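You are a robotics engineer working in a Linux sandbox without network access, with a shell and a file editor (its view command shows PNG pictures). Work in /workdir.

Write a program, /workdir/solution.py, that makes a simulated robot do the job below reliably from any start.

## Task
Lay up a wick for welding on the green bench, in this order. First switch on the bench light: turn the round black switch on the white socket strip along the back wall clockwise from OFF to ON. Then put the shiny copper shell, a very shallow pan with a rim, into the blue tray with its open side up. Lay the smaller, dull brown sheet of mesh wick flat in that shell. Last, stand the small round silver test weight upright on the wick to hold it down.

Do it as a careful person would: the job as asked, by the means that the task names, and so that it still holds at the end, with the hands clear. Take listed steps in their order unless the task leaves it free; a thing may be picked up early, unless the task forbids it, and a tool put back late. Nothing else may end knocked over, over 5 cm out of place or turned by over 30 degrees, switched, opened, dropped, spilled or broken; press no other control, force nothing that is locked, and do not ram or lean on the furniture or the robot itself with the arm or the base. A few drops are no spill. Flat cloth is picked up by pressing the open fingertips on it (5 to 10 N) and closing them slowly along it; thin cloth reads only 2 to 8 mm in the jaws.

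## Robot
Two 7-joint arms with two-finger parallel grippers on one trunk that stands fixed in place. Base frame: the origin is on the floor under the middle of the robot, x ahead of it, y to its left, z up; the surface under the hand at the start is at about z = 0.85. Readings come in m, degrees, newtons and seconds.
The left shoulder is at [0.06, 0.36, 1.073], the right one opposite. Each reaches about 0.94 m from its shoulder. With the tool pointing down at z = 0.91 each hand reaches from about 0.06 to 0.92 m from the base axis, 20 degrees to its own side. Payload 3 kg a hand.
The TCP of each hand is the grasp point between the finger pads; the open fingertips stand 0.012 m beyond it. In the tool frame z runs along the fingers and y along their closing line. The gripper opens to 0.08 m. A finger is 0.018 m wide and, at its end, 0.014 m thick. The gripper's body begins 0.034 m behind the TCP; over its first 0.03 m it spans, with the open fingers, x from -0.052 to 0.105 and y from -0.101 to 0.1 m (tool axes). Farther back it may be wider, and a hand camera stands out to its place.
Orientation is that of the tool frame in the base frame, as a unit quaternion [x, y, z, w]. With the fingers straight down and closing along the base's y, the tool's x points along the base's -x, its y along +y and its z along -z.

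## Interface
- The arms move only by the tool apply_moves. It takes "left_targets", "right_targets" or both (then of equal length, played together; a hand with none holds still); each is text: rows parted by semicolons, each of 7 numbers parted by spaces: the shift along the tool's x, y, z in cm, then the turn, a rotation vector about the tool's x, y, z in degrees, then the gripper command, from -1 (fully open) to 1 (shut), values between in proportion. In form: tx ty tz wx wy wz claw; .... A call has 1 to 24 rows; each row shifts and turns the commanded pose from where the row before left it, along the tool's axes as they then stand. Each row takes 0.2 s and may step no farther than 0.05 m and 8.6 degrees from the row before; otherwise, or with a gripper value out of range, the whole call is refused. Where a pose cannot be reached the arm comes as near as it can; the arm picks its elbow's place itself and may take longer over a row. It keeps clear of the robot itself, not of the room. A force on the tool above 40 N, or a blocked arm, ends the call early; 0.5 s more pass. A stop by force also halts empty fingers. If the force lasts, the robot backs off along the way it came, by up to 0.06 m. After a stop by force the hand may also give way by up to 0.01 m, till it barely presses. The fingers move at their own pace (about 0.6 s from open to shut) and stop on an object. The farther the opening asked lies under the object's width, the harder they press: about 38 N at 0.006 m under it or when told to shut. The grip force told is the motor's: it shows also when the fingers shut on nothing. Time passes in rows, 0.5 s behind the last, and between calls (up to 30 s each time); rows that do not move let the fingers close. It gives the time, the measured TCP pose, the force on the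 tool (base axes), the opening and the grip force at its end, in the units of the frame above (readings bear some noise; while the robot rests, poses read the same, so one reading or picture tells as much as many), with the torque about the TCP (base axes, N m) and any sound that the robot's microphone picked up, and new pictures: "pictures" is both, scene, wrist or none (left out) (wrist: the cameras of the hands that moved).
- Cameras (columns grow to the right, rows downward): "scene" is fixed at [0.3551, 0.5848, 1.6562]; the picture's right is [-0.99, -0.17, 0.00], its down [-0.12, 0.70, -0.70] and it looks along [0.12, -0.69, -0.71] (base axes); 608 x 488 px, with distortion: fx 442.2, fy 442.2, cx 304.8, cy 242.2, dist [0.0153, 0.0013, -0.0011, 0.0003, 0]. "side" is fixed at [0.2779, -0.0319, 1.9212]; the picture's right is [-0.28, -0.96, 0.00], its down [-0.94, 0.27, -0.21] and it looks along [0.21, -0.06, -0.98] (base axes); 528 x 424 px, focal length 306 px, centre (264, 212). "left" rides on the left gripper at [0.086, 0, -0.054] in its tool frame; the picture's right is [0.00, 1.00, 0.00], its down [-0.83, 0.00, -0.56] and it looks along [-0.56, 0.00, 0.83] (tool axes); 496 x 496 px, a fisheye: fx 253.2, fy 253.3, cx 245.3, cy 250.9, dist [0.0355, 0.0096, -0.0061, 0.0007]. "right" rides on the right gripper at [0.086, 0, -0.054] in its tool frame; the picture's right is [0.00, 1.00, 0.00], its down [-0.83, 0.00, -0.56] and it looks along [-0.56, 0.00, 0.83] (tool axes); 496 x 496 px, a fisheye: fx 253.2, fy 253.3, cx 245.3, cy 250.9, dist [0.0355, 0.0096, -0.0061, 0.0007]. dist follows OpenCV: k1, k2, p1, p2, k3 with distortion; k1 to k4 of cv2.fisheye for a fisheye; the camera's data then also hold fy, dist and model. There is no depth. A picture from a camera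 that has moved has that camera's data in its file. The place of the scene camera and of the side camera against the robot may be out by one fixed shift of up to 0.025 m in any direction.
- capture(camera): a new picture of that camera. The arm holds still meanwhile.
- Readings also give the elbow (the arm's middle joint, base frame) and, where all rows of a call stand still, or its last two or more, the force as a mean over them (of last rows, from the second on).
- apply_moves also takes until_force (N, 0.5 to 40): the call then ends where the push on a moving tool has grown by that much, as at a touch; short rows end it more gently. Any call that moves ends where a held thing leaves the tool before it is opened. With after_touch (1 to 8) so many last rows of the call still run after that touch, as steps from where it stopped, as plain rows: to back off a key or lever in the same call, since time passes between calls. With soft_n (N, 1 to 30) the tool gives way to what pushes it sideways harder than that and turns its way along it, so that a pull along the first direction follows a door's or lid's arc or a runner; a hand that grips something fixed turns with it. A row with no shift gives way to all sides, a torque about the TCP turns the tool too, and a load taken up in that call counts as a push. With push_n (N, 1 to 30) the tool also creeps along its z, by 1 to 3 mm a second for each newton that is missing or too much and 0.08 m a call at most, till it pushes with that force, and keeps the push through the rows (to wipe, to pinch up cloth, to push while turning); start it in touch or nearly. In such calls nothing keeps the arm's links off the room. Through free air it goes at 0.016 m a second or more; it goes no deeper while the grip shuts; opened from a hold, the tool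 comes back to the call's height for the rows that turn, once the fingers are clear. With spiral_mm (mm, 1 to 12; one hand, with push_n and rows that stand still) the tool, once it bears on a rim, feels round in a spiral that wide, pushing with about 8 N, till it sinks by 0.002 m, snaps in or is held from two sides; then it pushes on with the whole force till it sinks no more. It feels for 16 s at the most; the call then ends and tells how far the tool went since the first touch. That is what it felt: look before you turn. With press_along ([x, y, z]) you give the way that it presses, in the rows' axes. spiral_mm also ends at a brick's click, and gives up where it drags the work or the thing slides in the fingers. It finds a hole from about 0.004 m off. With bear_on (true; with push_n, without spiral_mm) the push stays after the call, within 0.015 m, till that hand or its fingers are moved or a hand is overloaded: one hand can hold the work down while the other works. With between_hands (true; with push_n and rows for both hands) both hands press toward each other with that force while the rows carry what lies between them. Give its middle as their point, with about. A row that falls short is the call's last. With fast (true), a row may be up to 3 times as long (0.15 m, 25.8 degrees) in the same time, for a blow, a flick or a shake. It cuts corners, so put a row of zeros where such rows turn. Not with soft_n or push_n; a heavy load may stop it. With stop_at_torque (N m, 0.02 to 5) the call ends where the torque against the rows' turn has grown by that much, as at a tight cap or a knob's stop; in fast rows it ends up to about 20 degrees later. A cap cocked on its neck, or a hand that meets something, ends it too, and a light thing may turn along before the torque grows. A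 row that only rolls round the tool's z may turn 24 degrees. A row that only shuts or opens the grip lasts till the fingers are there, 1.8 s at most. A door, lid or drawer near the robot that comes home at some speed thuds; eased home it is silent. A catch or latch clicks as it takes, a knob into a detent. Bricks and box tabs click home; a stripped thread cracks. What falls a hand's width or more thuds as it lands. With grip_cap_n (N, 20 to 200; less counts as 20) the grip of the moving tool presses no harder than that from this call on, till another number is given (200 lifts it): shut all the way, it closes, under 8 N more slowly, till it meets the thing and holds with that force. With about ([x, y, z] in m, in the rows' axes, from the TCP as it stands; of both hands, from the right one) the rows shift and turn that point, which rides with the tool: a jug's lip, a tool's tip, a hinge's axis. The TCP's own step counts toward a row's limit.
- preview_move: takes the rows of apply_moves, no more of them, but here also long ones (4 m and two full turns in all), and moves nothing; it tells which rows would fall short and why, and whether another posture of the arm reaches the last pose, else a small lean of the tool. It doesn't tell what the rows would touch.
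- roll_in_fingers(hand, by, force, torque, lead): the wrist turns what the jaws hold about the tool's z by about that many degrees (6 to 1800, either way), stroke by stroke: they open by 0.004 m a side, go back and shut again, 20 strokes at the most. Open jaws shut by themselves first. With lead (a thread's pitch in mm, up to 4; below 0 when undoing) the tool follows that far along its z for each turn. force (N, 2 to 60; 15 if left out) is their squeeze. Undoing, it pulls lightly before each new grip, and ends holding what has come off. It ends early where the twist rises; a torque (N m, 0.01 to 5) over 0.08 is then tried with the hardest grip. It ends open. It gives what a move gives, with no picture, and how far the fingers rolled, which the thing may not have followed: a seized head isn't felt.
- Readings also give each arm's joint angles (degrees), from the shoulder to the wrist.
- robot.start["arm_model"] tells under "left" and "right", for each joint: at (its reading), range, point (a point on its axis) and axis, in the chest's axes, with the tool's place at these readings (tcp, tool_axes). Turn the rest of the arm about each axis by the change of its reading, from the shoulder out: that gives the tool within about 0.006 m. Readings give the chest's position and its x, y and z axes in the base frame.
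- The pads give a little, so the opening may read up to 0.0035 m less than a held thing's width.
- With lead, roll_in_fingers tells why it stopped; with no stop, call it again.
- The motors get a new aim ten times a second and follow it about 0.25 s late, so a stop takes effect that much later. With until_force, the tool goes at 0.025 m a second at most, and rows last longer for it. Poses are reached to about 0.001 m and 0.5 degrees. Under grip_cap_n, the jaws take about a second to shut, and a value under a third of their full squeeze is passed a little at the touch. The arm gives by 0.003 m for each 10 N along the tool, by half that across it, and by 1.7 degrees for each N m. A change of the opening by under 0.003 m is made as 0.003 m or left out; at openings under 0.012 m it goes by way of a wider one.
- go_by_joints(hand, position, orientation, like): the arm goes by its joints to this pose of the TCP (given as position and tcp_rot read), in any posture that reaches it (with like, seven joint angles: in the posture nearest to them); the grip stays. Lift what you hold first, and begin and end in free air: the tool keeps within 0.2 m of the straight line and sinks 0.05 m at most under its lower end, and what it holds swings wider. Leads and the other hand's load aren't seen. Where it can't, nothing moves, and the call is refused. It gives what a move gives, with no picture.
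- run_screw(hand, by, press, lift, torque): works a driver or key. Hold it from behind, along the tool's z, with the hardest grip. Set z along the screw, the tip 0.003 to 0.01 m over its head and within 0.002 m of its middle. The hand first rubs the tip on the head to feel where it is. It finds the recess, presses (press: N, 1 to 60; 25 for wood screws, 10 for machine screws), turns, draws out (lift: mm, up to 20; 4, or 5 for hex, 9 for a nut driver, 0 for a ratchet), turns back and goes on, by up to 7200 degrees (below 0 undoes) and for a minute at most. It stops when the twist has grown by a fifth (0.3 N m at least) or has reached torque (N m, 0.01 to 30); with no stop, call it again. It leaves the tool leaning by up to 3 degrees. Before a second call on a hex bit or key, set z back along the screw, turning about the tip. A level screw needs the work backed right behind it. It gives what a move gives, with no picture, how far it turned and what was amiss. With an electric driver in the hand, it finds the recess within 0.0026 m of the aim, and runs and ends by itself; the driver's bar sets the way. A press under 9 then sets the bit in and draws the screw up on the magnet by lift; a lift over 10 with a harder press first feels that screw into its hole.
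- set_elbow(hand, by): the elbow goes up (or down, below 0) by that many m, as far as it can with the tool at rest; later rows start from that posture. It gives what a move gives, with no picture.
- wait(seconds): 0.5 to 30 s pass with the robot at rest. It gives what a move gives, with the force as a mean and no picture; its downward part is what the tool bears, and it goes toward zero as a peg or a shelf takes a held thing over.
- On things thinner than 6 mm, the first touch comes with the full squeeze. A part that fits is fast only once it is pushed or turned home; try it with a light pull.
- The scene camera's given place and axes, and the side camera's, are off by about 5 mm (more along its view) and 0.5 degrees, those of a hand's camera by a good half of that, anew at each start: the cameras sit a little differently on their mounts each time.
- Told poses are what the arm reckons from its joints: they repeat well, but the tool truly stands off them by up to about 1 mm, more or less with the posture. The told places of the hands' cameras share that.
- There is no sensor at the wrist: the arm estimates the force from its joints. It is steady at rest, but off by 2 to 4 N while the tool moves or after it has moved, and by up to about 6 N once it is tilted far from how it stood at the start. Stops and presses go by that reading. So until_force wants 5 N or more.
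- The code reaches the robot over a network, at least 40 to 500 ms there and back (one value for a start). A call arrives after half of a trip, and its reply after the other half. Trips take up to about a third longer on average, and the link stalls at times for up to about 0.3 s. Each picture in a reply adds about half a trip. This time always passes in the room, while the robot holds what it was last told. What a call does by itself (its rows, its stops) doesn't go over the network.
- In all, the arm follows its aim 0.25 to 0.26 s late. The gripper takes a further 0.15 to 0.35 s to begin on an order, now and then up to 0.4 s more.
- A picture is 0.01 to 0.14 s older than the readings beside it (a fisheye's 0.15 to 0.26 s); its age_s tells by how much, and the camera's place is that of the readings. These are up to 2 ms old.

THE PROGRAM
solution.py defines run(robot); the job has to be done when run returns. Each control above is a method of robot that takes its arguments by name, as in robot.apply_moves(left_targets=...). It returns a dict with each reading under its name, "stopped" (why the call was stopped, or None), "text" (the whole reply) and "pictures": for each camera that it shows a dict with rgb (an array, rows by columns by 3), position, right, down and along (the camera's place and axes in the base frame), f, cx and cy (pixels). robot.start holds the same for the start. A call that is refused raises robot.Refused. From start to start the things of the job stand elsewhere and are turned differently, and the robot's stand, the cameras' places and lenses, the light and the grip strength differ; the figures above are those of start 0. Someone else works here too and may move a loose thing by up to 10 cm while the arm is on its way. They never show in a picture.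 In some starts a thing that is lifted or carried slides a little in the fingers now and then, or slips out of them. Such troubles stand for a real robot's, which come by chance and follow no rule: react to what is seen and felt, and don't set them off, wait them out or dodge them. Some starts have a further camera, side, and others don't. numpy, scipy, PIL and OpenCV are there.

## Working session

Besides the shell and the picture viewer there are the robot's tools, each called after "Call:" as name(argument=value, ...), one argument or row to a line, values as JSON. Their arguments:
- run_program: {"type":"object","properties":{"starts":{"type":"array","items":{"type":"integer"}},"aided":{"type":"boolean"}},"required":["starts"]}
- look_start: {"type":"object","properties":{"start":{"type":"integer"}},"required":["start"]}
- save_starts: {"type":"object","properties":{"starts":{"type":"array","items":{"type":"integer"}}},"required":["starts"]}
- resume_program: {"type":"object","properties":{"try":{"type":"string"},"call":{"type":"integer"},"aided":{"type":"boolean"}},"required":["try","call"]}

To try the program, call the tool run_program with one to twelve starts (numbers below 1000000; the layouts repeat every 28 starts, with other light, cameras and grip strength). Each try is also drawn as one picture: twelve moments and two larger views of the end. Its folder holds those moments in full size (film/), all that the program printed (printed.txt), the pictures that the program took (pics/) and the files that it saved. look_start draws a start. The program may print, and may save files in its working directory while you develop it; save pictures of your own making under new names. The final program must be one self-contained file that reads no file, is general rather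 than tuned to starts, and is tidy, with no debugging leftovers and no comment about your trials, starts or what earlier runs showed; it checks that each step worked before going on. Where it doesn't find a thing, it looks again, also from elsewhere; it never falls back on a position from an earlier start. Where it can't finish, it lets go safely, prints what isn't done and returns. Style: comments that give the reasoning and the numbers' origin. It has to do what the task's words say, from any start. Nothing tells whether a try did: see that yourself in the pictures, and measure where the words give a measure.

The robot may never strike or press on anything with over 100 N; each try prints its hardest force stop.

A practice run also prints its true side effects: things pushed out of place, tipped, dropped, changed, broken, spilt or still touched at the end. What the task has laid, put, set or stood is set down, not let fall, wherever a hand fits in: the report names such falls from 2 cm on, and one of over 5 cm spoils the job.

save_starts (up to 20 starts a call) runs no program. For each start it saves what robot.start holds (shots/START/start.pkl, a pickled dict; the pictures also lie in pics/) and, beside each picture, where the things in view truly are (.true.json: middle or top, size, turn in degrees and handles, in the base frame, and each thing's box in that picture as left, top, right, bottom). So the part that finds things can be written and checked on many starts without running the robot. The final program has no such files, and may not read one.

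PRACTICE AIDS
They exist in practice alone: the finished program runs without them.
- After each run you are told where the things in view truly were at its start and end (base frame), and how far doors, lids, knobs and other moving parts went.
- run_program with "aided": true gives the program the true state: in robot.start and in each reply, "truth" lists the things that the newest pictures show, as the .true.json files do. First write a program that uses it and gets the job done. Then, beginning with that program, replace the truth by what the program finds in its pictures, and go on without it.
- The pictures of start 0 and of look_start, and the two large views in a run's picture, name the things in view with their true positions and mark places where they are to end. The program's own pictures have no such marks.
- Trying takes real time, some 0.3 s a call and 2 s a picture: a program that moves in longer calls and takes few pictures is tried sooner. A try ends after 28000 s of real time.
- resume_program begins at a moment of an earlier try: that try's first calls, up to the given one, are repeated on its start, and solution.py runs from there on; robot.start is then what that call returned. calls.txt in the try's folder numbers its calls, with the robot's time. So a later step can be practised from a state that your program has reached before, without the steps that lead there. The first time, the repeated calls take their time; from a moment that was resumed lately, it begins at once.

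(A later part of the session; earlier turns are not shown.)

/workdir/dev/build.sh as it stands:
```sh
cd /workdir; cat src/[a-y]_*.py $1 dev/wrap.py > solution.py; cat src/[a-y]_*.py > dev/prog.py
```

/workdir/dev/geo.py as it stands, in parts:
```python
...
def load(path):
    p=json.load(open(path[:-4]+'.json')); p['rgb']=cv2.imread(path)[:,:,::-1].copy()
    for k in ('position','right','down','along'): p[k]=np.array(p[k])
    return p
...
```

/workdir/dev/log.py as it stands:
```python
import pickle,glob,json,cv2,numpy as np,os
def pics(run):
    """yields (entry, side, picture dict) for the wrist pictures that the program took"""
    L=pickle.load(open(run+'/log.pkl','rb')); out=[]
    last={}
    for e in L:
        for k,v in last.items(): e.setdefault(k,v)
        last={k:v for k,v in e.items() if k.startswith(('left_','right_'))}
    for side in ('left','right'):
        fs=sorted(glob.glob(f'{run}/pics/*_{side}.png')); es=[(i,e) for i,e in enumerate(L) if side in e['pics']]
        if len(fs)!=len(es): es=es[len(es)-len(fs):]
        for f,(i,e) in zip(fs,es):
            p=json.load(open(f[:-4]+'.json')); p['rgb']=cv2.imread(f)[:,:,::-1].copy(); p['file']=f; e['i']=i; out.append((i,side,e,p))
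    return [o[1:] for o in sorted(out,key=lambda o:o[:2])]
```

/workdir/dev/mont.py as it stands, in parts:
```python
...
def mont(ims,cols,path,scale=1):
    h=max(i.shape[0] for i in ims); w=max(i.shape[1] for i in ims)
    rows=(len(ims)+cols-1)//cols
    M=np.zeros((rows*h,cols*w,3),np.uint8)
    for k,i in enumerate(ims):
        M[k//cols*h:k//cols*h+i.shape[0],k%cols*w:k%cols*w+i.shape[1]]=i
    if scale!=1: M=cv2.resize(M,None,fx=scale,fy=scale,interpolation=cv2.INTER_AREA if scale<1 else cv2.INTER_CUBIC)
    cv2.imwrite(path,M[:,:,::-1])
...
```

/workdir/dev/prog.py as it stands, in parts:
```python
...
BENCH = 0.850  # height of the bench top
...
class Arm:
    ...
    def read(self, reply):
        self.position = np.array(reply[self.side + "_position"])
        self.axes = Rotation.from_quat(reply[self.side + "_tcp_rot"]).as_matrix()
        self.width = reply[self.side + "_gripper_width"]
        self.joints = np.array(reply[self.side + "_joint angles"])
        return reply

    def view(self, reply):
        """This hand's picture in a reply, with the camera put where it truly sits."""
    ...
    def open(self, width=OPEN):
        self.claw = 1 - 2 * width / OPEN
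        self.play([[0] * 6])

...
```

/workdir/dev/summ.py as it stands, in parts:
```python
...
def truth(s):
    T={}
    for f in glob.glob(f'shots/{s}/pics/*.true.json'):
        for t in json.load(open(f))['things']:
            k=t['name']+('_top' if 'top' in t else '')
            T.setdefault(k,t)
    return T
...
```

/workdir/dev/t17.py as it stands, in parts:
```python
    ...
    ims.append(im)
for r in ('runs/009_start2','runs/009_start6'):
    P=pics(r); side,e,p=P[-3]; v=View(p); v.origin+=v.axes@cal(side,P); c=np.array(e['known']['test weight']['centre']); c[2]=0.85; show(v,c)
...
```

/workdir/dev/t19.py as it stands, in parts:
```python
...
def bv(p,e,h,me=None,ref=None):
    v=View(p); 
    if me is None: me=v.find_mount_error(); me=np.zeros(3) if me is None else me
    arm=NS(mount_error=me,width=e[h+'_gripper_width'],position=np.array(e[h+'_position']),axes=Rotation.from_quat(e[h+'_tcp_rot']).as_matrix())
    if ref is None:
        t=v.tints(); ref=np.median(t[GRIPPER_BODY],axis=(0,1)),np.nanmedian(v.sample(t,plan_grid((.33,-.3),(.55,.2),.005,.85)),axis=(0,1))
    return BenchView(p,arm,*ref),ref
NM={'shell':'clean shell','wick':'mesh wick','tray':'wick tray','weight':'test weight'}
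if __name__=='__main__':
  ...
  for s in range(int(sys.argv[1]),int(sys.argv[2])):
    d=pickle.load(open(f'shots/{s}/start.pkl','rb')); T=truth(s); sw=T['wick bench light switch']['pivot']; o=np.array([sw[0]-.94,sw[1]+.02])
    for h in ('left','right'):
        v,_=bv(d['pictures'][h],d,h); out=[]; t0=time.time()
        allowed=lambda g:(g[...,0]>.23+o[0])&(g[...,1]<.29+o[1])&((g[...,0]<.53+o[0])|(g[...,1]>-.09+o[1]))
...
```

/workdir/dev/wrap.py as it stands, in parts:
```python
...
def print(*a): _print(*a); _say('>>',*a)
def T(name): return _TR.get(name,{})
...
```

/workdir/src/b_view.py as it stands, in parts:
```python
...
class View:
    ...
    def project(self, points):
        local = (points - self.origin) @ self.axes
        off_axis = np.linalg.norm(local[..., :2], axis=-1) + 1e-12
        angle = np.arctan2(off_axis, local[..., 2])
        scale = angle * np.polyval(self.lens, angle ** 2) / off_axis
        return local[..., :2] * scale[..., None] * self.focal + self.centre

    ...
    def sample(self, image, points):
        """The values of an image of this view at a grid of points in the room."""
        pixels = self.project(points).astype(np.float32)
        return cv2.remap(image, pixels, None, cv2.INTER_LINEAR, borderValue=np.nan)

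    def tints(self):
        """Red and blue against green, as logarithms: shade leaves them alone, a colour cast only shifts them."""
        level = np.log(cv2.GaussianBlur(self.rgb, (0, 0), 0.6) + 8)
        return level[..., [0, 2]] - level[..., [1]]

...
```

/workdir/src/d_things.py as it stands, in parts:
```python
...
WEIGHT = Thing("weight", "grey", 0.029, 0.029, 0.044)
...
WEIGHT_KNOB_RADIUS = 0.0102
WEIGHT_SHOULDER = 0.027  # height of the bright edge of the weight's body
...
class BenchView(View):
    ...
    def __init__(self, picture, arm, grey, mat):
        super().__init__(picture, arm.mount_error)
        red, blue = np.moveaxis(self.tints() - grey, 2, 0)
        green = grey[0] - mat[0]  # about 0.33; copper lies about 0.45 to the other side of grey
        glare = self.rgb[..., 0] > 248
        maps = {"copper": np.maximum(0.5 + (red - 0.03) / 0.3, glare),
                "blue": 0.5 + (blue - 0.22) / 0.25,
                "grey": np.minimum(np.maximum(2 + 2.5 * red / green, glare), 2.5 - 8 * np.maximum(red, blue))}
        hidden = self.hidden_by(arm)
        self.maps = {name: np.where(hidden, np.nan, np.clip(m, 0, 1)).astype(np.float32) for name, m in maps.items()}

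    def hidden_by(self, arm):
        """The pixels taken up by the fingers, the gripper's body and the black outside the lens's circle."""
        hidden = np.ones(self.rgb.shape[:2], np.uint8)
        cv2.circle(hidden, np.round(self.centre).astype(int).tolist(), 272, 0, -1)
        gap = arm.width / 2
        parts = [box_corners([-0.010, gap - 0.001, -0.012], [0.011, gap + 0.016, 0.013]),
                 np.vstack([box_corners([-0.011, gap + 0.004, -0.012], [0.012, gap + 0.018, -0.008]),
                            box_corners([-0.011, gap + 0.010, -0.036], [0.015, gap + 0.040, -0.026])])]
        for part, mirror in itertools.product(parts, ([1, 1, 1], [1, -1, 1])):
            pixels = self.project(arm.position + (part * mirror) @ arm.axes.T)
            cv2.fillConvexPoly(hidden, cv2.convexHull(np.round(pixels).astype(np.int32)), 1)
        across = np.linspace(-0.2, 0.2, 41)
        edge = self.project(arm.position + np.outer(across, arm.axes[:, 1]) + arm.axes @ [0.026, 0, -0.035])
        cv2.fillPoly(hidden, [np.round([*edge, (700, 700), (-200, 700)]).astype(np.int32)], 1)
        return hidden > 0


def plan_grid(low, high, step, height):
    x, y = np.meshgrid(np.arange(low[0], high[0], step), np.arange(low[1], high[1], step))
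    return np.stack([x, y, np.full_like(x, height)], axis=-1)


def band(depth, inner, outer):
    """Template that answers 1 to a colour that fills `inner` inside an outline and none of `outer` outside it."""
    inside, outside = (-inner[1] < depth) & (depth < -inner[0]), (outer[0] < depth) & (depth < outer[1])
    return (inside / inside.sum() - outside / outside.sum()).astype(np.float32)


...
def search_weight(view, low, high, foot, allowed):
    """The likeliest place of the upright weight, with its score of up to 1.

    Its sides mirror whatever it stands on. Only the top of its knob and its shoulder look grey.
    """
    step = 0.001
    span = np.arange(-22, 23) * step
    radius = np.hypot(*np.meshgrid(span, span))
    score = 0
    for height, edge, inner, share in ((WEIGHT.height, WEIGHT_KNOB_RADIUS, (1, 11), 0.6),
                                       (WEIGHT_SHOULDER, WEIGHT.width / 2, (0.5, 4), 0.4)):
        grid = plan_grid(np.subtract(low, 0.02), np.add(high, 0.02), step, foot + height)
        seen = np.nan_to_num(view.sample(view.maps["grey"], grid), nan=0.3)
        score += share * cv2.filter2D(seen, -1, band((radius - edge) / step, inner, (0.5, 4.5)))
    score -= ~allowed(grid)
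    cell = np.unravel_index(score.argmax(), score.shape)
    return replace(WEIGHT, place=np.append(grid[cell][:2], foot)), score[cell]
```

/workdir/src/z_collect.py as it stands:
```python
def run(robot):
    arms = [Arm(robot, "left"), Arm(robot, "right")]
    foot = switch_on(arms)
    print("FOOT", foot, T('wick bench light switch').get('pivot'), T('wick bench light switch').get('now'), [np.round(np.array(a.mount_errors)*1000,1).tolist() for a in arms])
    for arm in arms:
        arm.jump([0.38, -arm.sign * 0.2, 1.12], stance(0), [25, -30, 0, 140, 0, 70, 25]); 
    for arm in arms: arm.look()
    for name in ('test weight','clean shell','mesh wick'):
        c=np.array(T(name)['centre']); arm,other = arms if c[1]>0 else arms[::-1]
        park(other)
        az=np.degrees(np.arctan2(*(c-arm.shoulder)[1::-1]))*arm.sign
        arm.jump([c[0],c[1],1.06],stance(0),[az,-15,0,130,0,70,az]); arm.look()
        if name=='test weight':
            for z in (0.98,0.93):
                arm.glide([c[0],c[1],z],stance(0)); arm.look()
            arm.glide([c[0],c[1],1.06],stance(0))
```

View /workdir/dev/m.png

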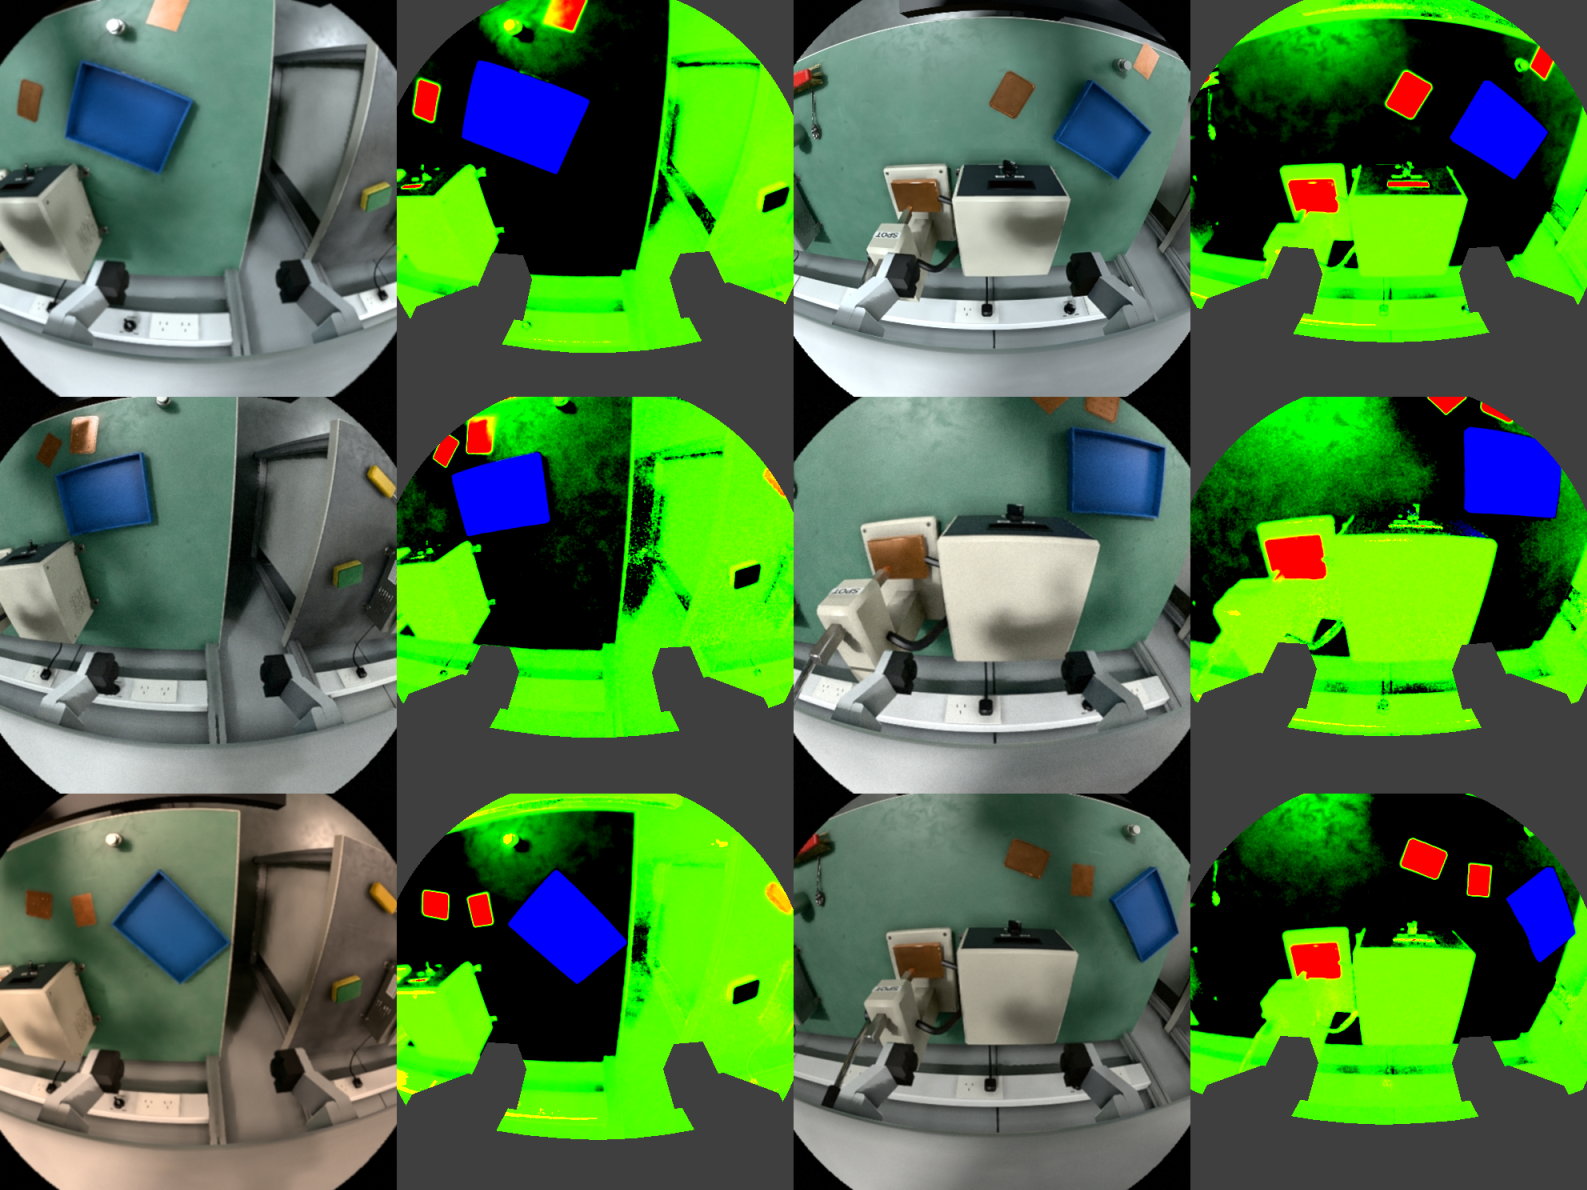

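```bash
cd /workdir && python3 - <<'E'
s=open('src/d_things.py').read()
a=s.index('        red, blue = np.moveaxis'); b=s.index('    def hidden_by')
s=s[:a]+'''        self.red, blue = np.moveaxis(self.tints() - grey, 2, 0)
        self.green = grey[0] - mat[0]  # about 0.33; copper lies about 0.45 to the other side of grey
        glare = self.rgb[..., 0] > 248
        maps = {"copper": np.maximum(0.5 + (self.red - 0.03) / 0.3, glare),
                "blue": 0.5 + (blue - 0.22) / 0.25,
                "grey": np.maximum(np.minimum(2 + 2.5 * self.red / self.green, 2.5 - 8 * np.maximum(self.red, blue)), glare)}
        hidden = self.hidden_by(arm)
        self.maps = {name: np.where(hidden, np.nan, np.clip(m, 0, 1)).astype(np.float32) for name, m in maps.items()}

'''+s[b:]
a=s.index('    step = 0.001\n'); b=s.index('    score -= ~allowed(grid)')
s=s[:a]+'''    step = 0.001
    span = np.arange(-22, 23) * step
    radius = np.hypot(*np.meshgrid(span, span))
    layers = np.dstack([view.red / view.green / 0.6, np.log(view.rgb.mean(axis=2) + 8) / 0.45]).astype(np.float32)
    score = 0
    for height, edge, inner, share in ((WEIGHT.height, WEIGHT_KNOB_RADIUS, (1, 11), 0.6),
                                       (WEIGHT_SHOULDER, WEIGHT.width / 2, (0.5, 4), 0.4)):
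        grid = plan_grid(np.subtract(low, 0.03), np.add(high, 0.03), step, foot + height)
        # Glare makes the mat look grey too, so a spot also has to stand out from the 7 cm around it.
        odd = 0
        for layer in cv2.split(np.nan_to_num(view.sample(layers, grid))):
            coded = np.clip(60 + 14 * layer, 0, 255).astype(np.uint8)
            odd = np.hypot(odd, (coded.astype(np.float32) - cv2.medianBlur(coded, 71)) / 14)
        seen = np.nan_to_num(view.sample(view.maps["grey"], grid) * np.minimum(odd, 1), nan=0.2)
        score += share * cv2.filter2D(seen, -1, band((radius - edge) / step, inner, (0.5, 4.5)))
'''+s[b:]
open('src/d_things.py','w').write(s)
E
sh dev/build.sh src/z_collect.py
cat > dev/t20.py <<'E'
import sys,pickle,time; sys.path[:0]=['dev']
from t19 import *
from log import pics
ims=[];out=[]
def test(v,c,o,tag):
    allowed=lambda g:(g[...,0]>.23+o[0])&(g[...,1]<.29+o[1])&((g[...,0]<.52+o[0])|(g[...,1]>-.06+o[1]))
    lo,hi=o+(.23,-.55),o+(.62,.29)
    u=v.project(np.array([*c[:2],.89])); vis=15<u.min() and u.max()<481 and np.isfinite(v.maps['blue'][int(u[1]),int(u[0])])
    f,fs=search_weight(v,lo,hi,BENCH,lambda g:allowed(g)&(np.linalg.norm(g[...,:2]-c[:2],axis=-1)>0.035))
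    if vis:
        t,sc=search_weight(v,c[:2]-.02,c[:2]+.02,BENCH,lambda g:g[...,0]>0); out.append(f'{tag} {sc:.2f} e{np.linalg.norm(t.place[:2]-c[:2])*1000:.0f} F{fs:.2f}')
    if vis and sc<0.5 or fs>0.4:
        for P in ([c[:2]] if vis and sc<0.5 else [])+([f.place[:2]] if fs>0.4 else []):
            g=plan_grid(P-.05,P+.0499,.0005,.894); im=np.nan_to_num(v.sample(v.rgb,g)).astype(np.uint8); cv2.putText(im,f'{tag} {sc if P is not f.place[:2] and np.allclose(P,c[:2]) else -fs:.2f}',(3,15),0,.5,(255,255,0)); ims.append(im)
for s in range(40):
    d=pickle.load(open(f'shots/{s}/start.pkl','rb')); T=truth(s); sw=T['wick bench light switch']['pivot']; o=np.array([sw[0]-.94,sw[1]+.02])
    for h in ('left','right'):
        v,_=bv(d['pictures'][h],d,h); test(v,np.array(T['test weight']['centre']),o,f'{s}{h[0]}')
for r in ('runs/009_start2','runs/009_start6'):
    ref={}
    for h,e,p in pics(r)[-7:]:
        v,ref[h]=bv(p,e,h,None,ref.get(h)); sw=e['known']['wick bench light switch']['pivot']; test(v,np.array(e['known']['test weight']['centre']),np.array([sw[0]-.94,sw[1]+.02]),'R'+r[-1]+h[0])
print(' | '.join(out)); mont(ims,8,'dev/m.png')
E
python3 dev/t20.py
```

```text
0l 0.42 e4 F0.36 | 0r 0.56 e6 F0.28 | 2l 0.49 e5 F0.33 | 4l 0.40 e3 F0.37 | 4r 0.41 e1 F0.37 | 6l 0.67 e2 F0.28 | 7l 0.76 e1 F0.23 | 7r 0.75 e2 F0.33 | 10l 0.55 e1 F0.32 | 11r 0.58 e2 F0.38 | 13l 0.64 e1 F0.29 | 13r 0.71 e2 F0.31 | 14l 0.64 e2 F0.29 | 14r 0.69 e3 F0.40 | 15r 0.58 e3 F0.18 | 16l 0.59 e1 F0.29 | 20l 0.70 e0 F0.38 | 21l 0.51 e2 F0.45 | 22l 0.51 e4 F0.32 | 23l 0.52 e1 F0.37 | 25l 0.48 e0 F0.42 | 25r 0.24 e24 F0.33 | 27r 0.53 e4 F0.40 | 30r 0.56 e4 F0.37 | 31r 0.57 e2 F0.33 | 32l 0.50 e2 F0.29 | 32r 0.48 e2 F0.20 | 34l 0.56 e3 F0.35 | 35l 0.66 e1 F0.32 | 35r 0.72 e8 F0.37 | 37l 0.51 e3 F0.35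 | 38l 0.56 e2 F0.23 | 39l 0.57 e2 F0.33 | 39r 0.68 e1 F0.35 | R2l 0.61 e4 F0.32 | R2r 0.62 e2 F0.39 | R2l 0.68 e3 F0.41 | R2l 0.70 e1 F0.28 | R2l 0.73 e1 F0.41 | R2r 0.35 e24 F0.42 | R2r 0.74 e3 F0.27 | R6l 0.61 e1 F0.49 | R6l 0.71 e1 F0.48 | R6l 0.76 e1 F0.41 | R6l 0.80 e2 F0.31
```

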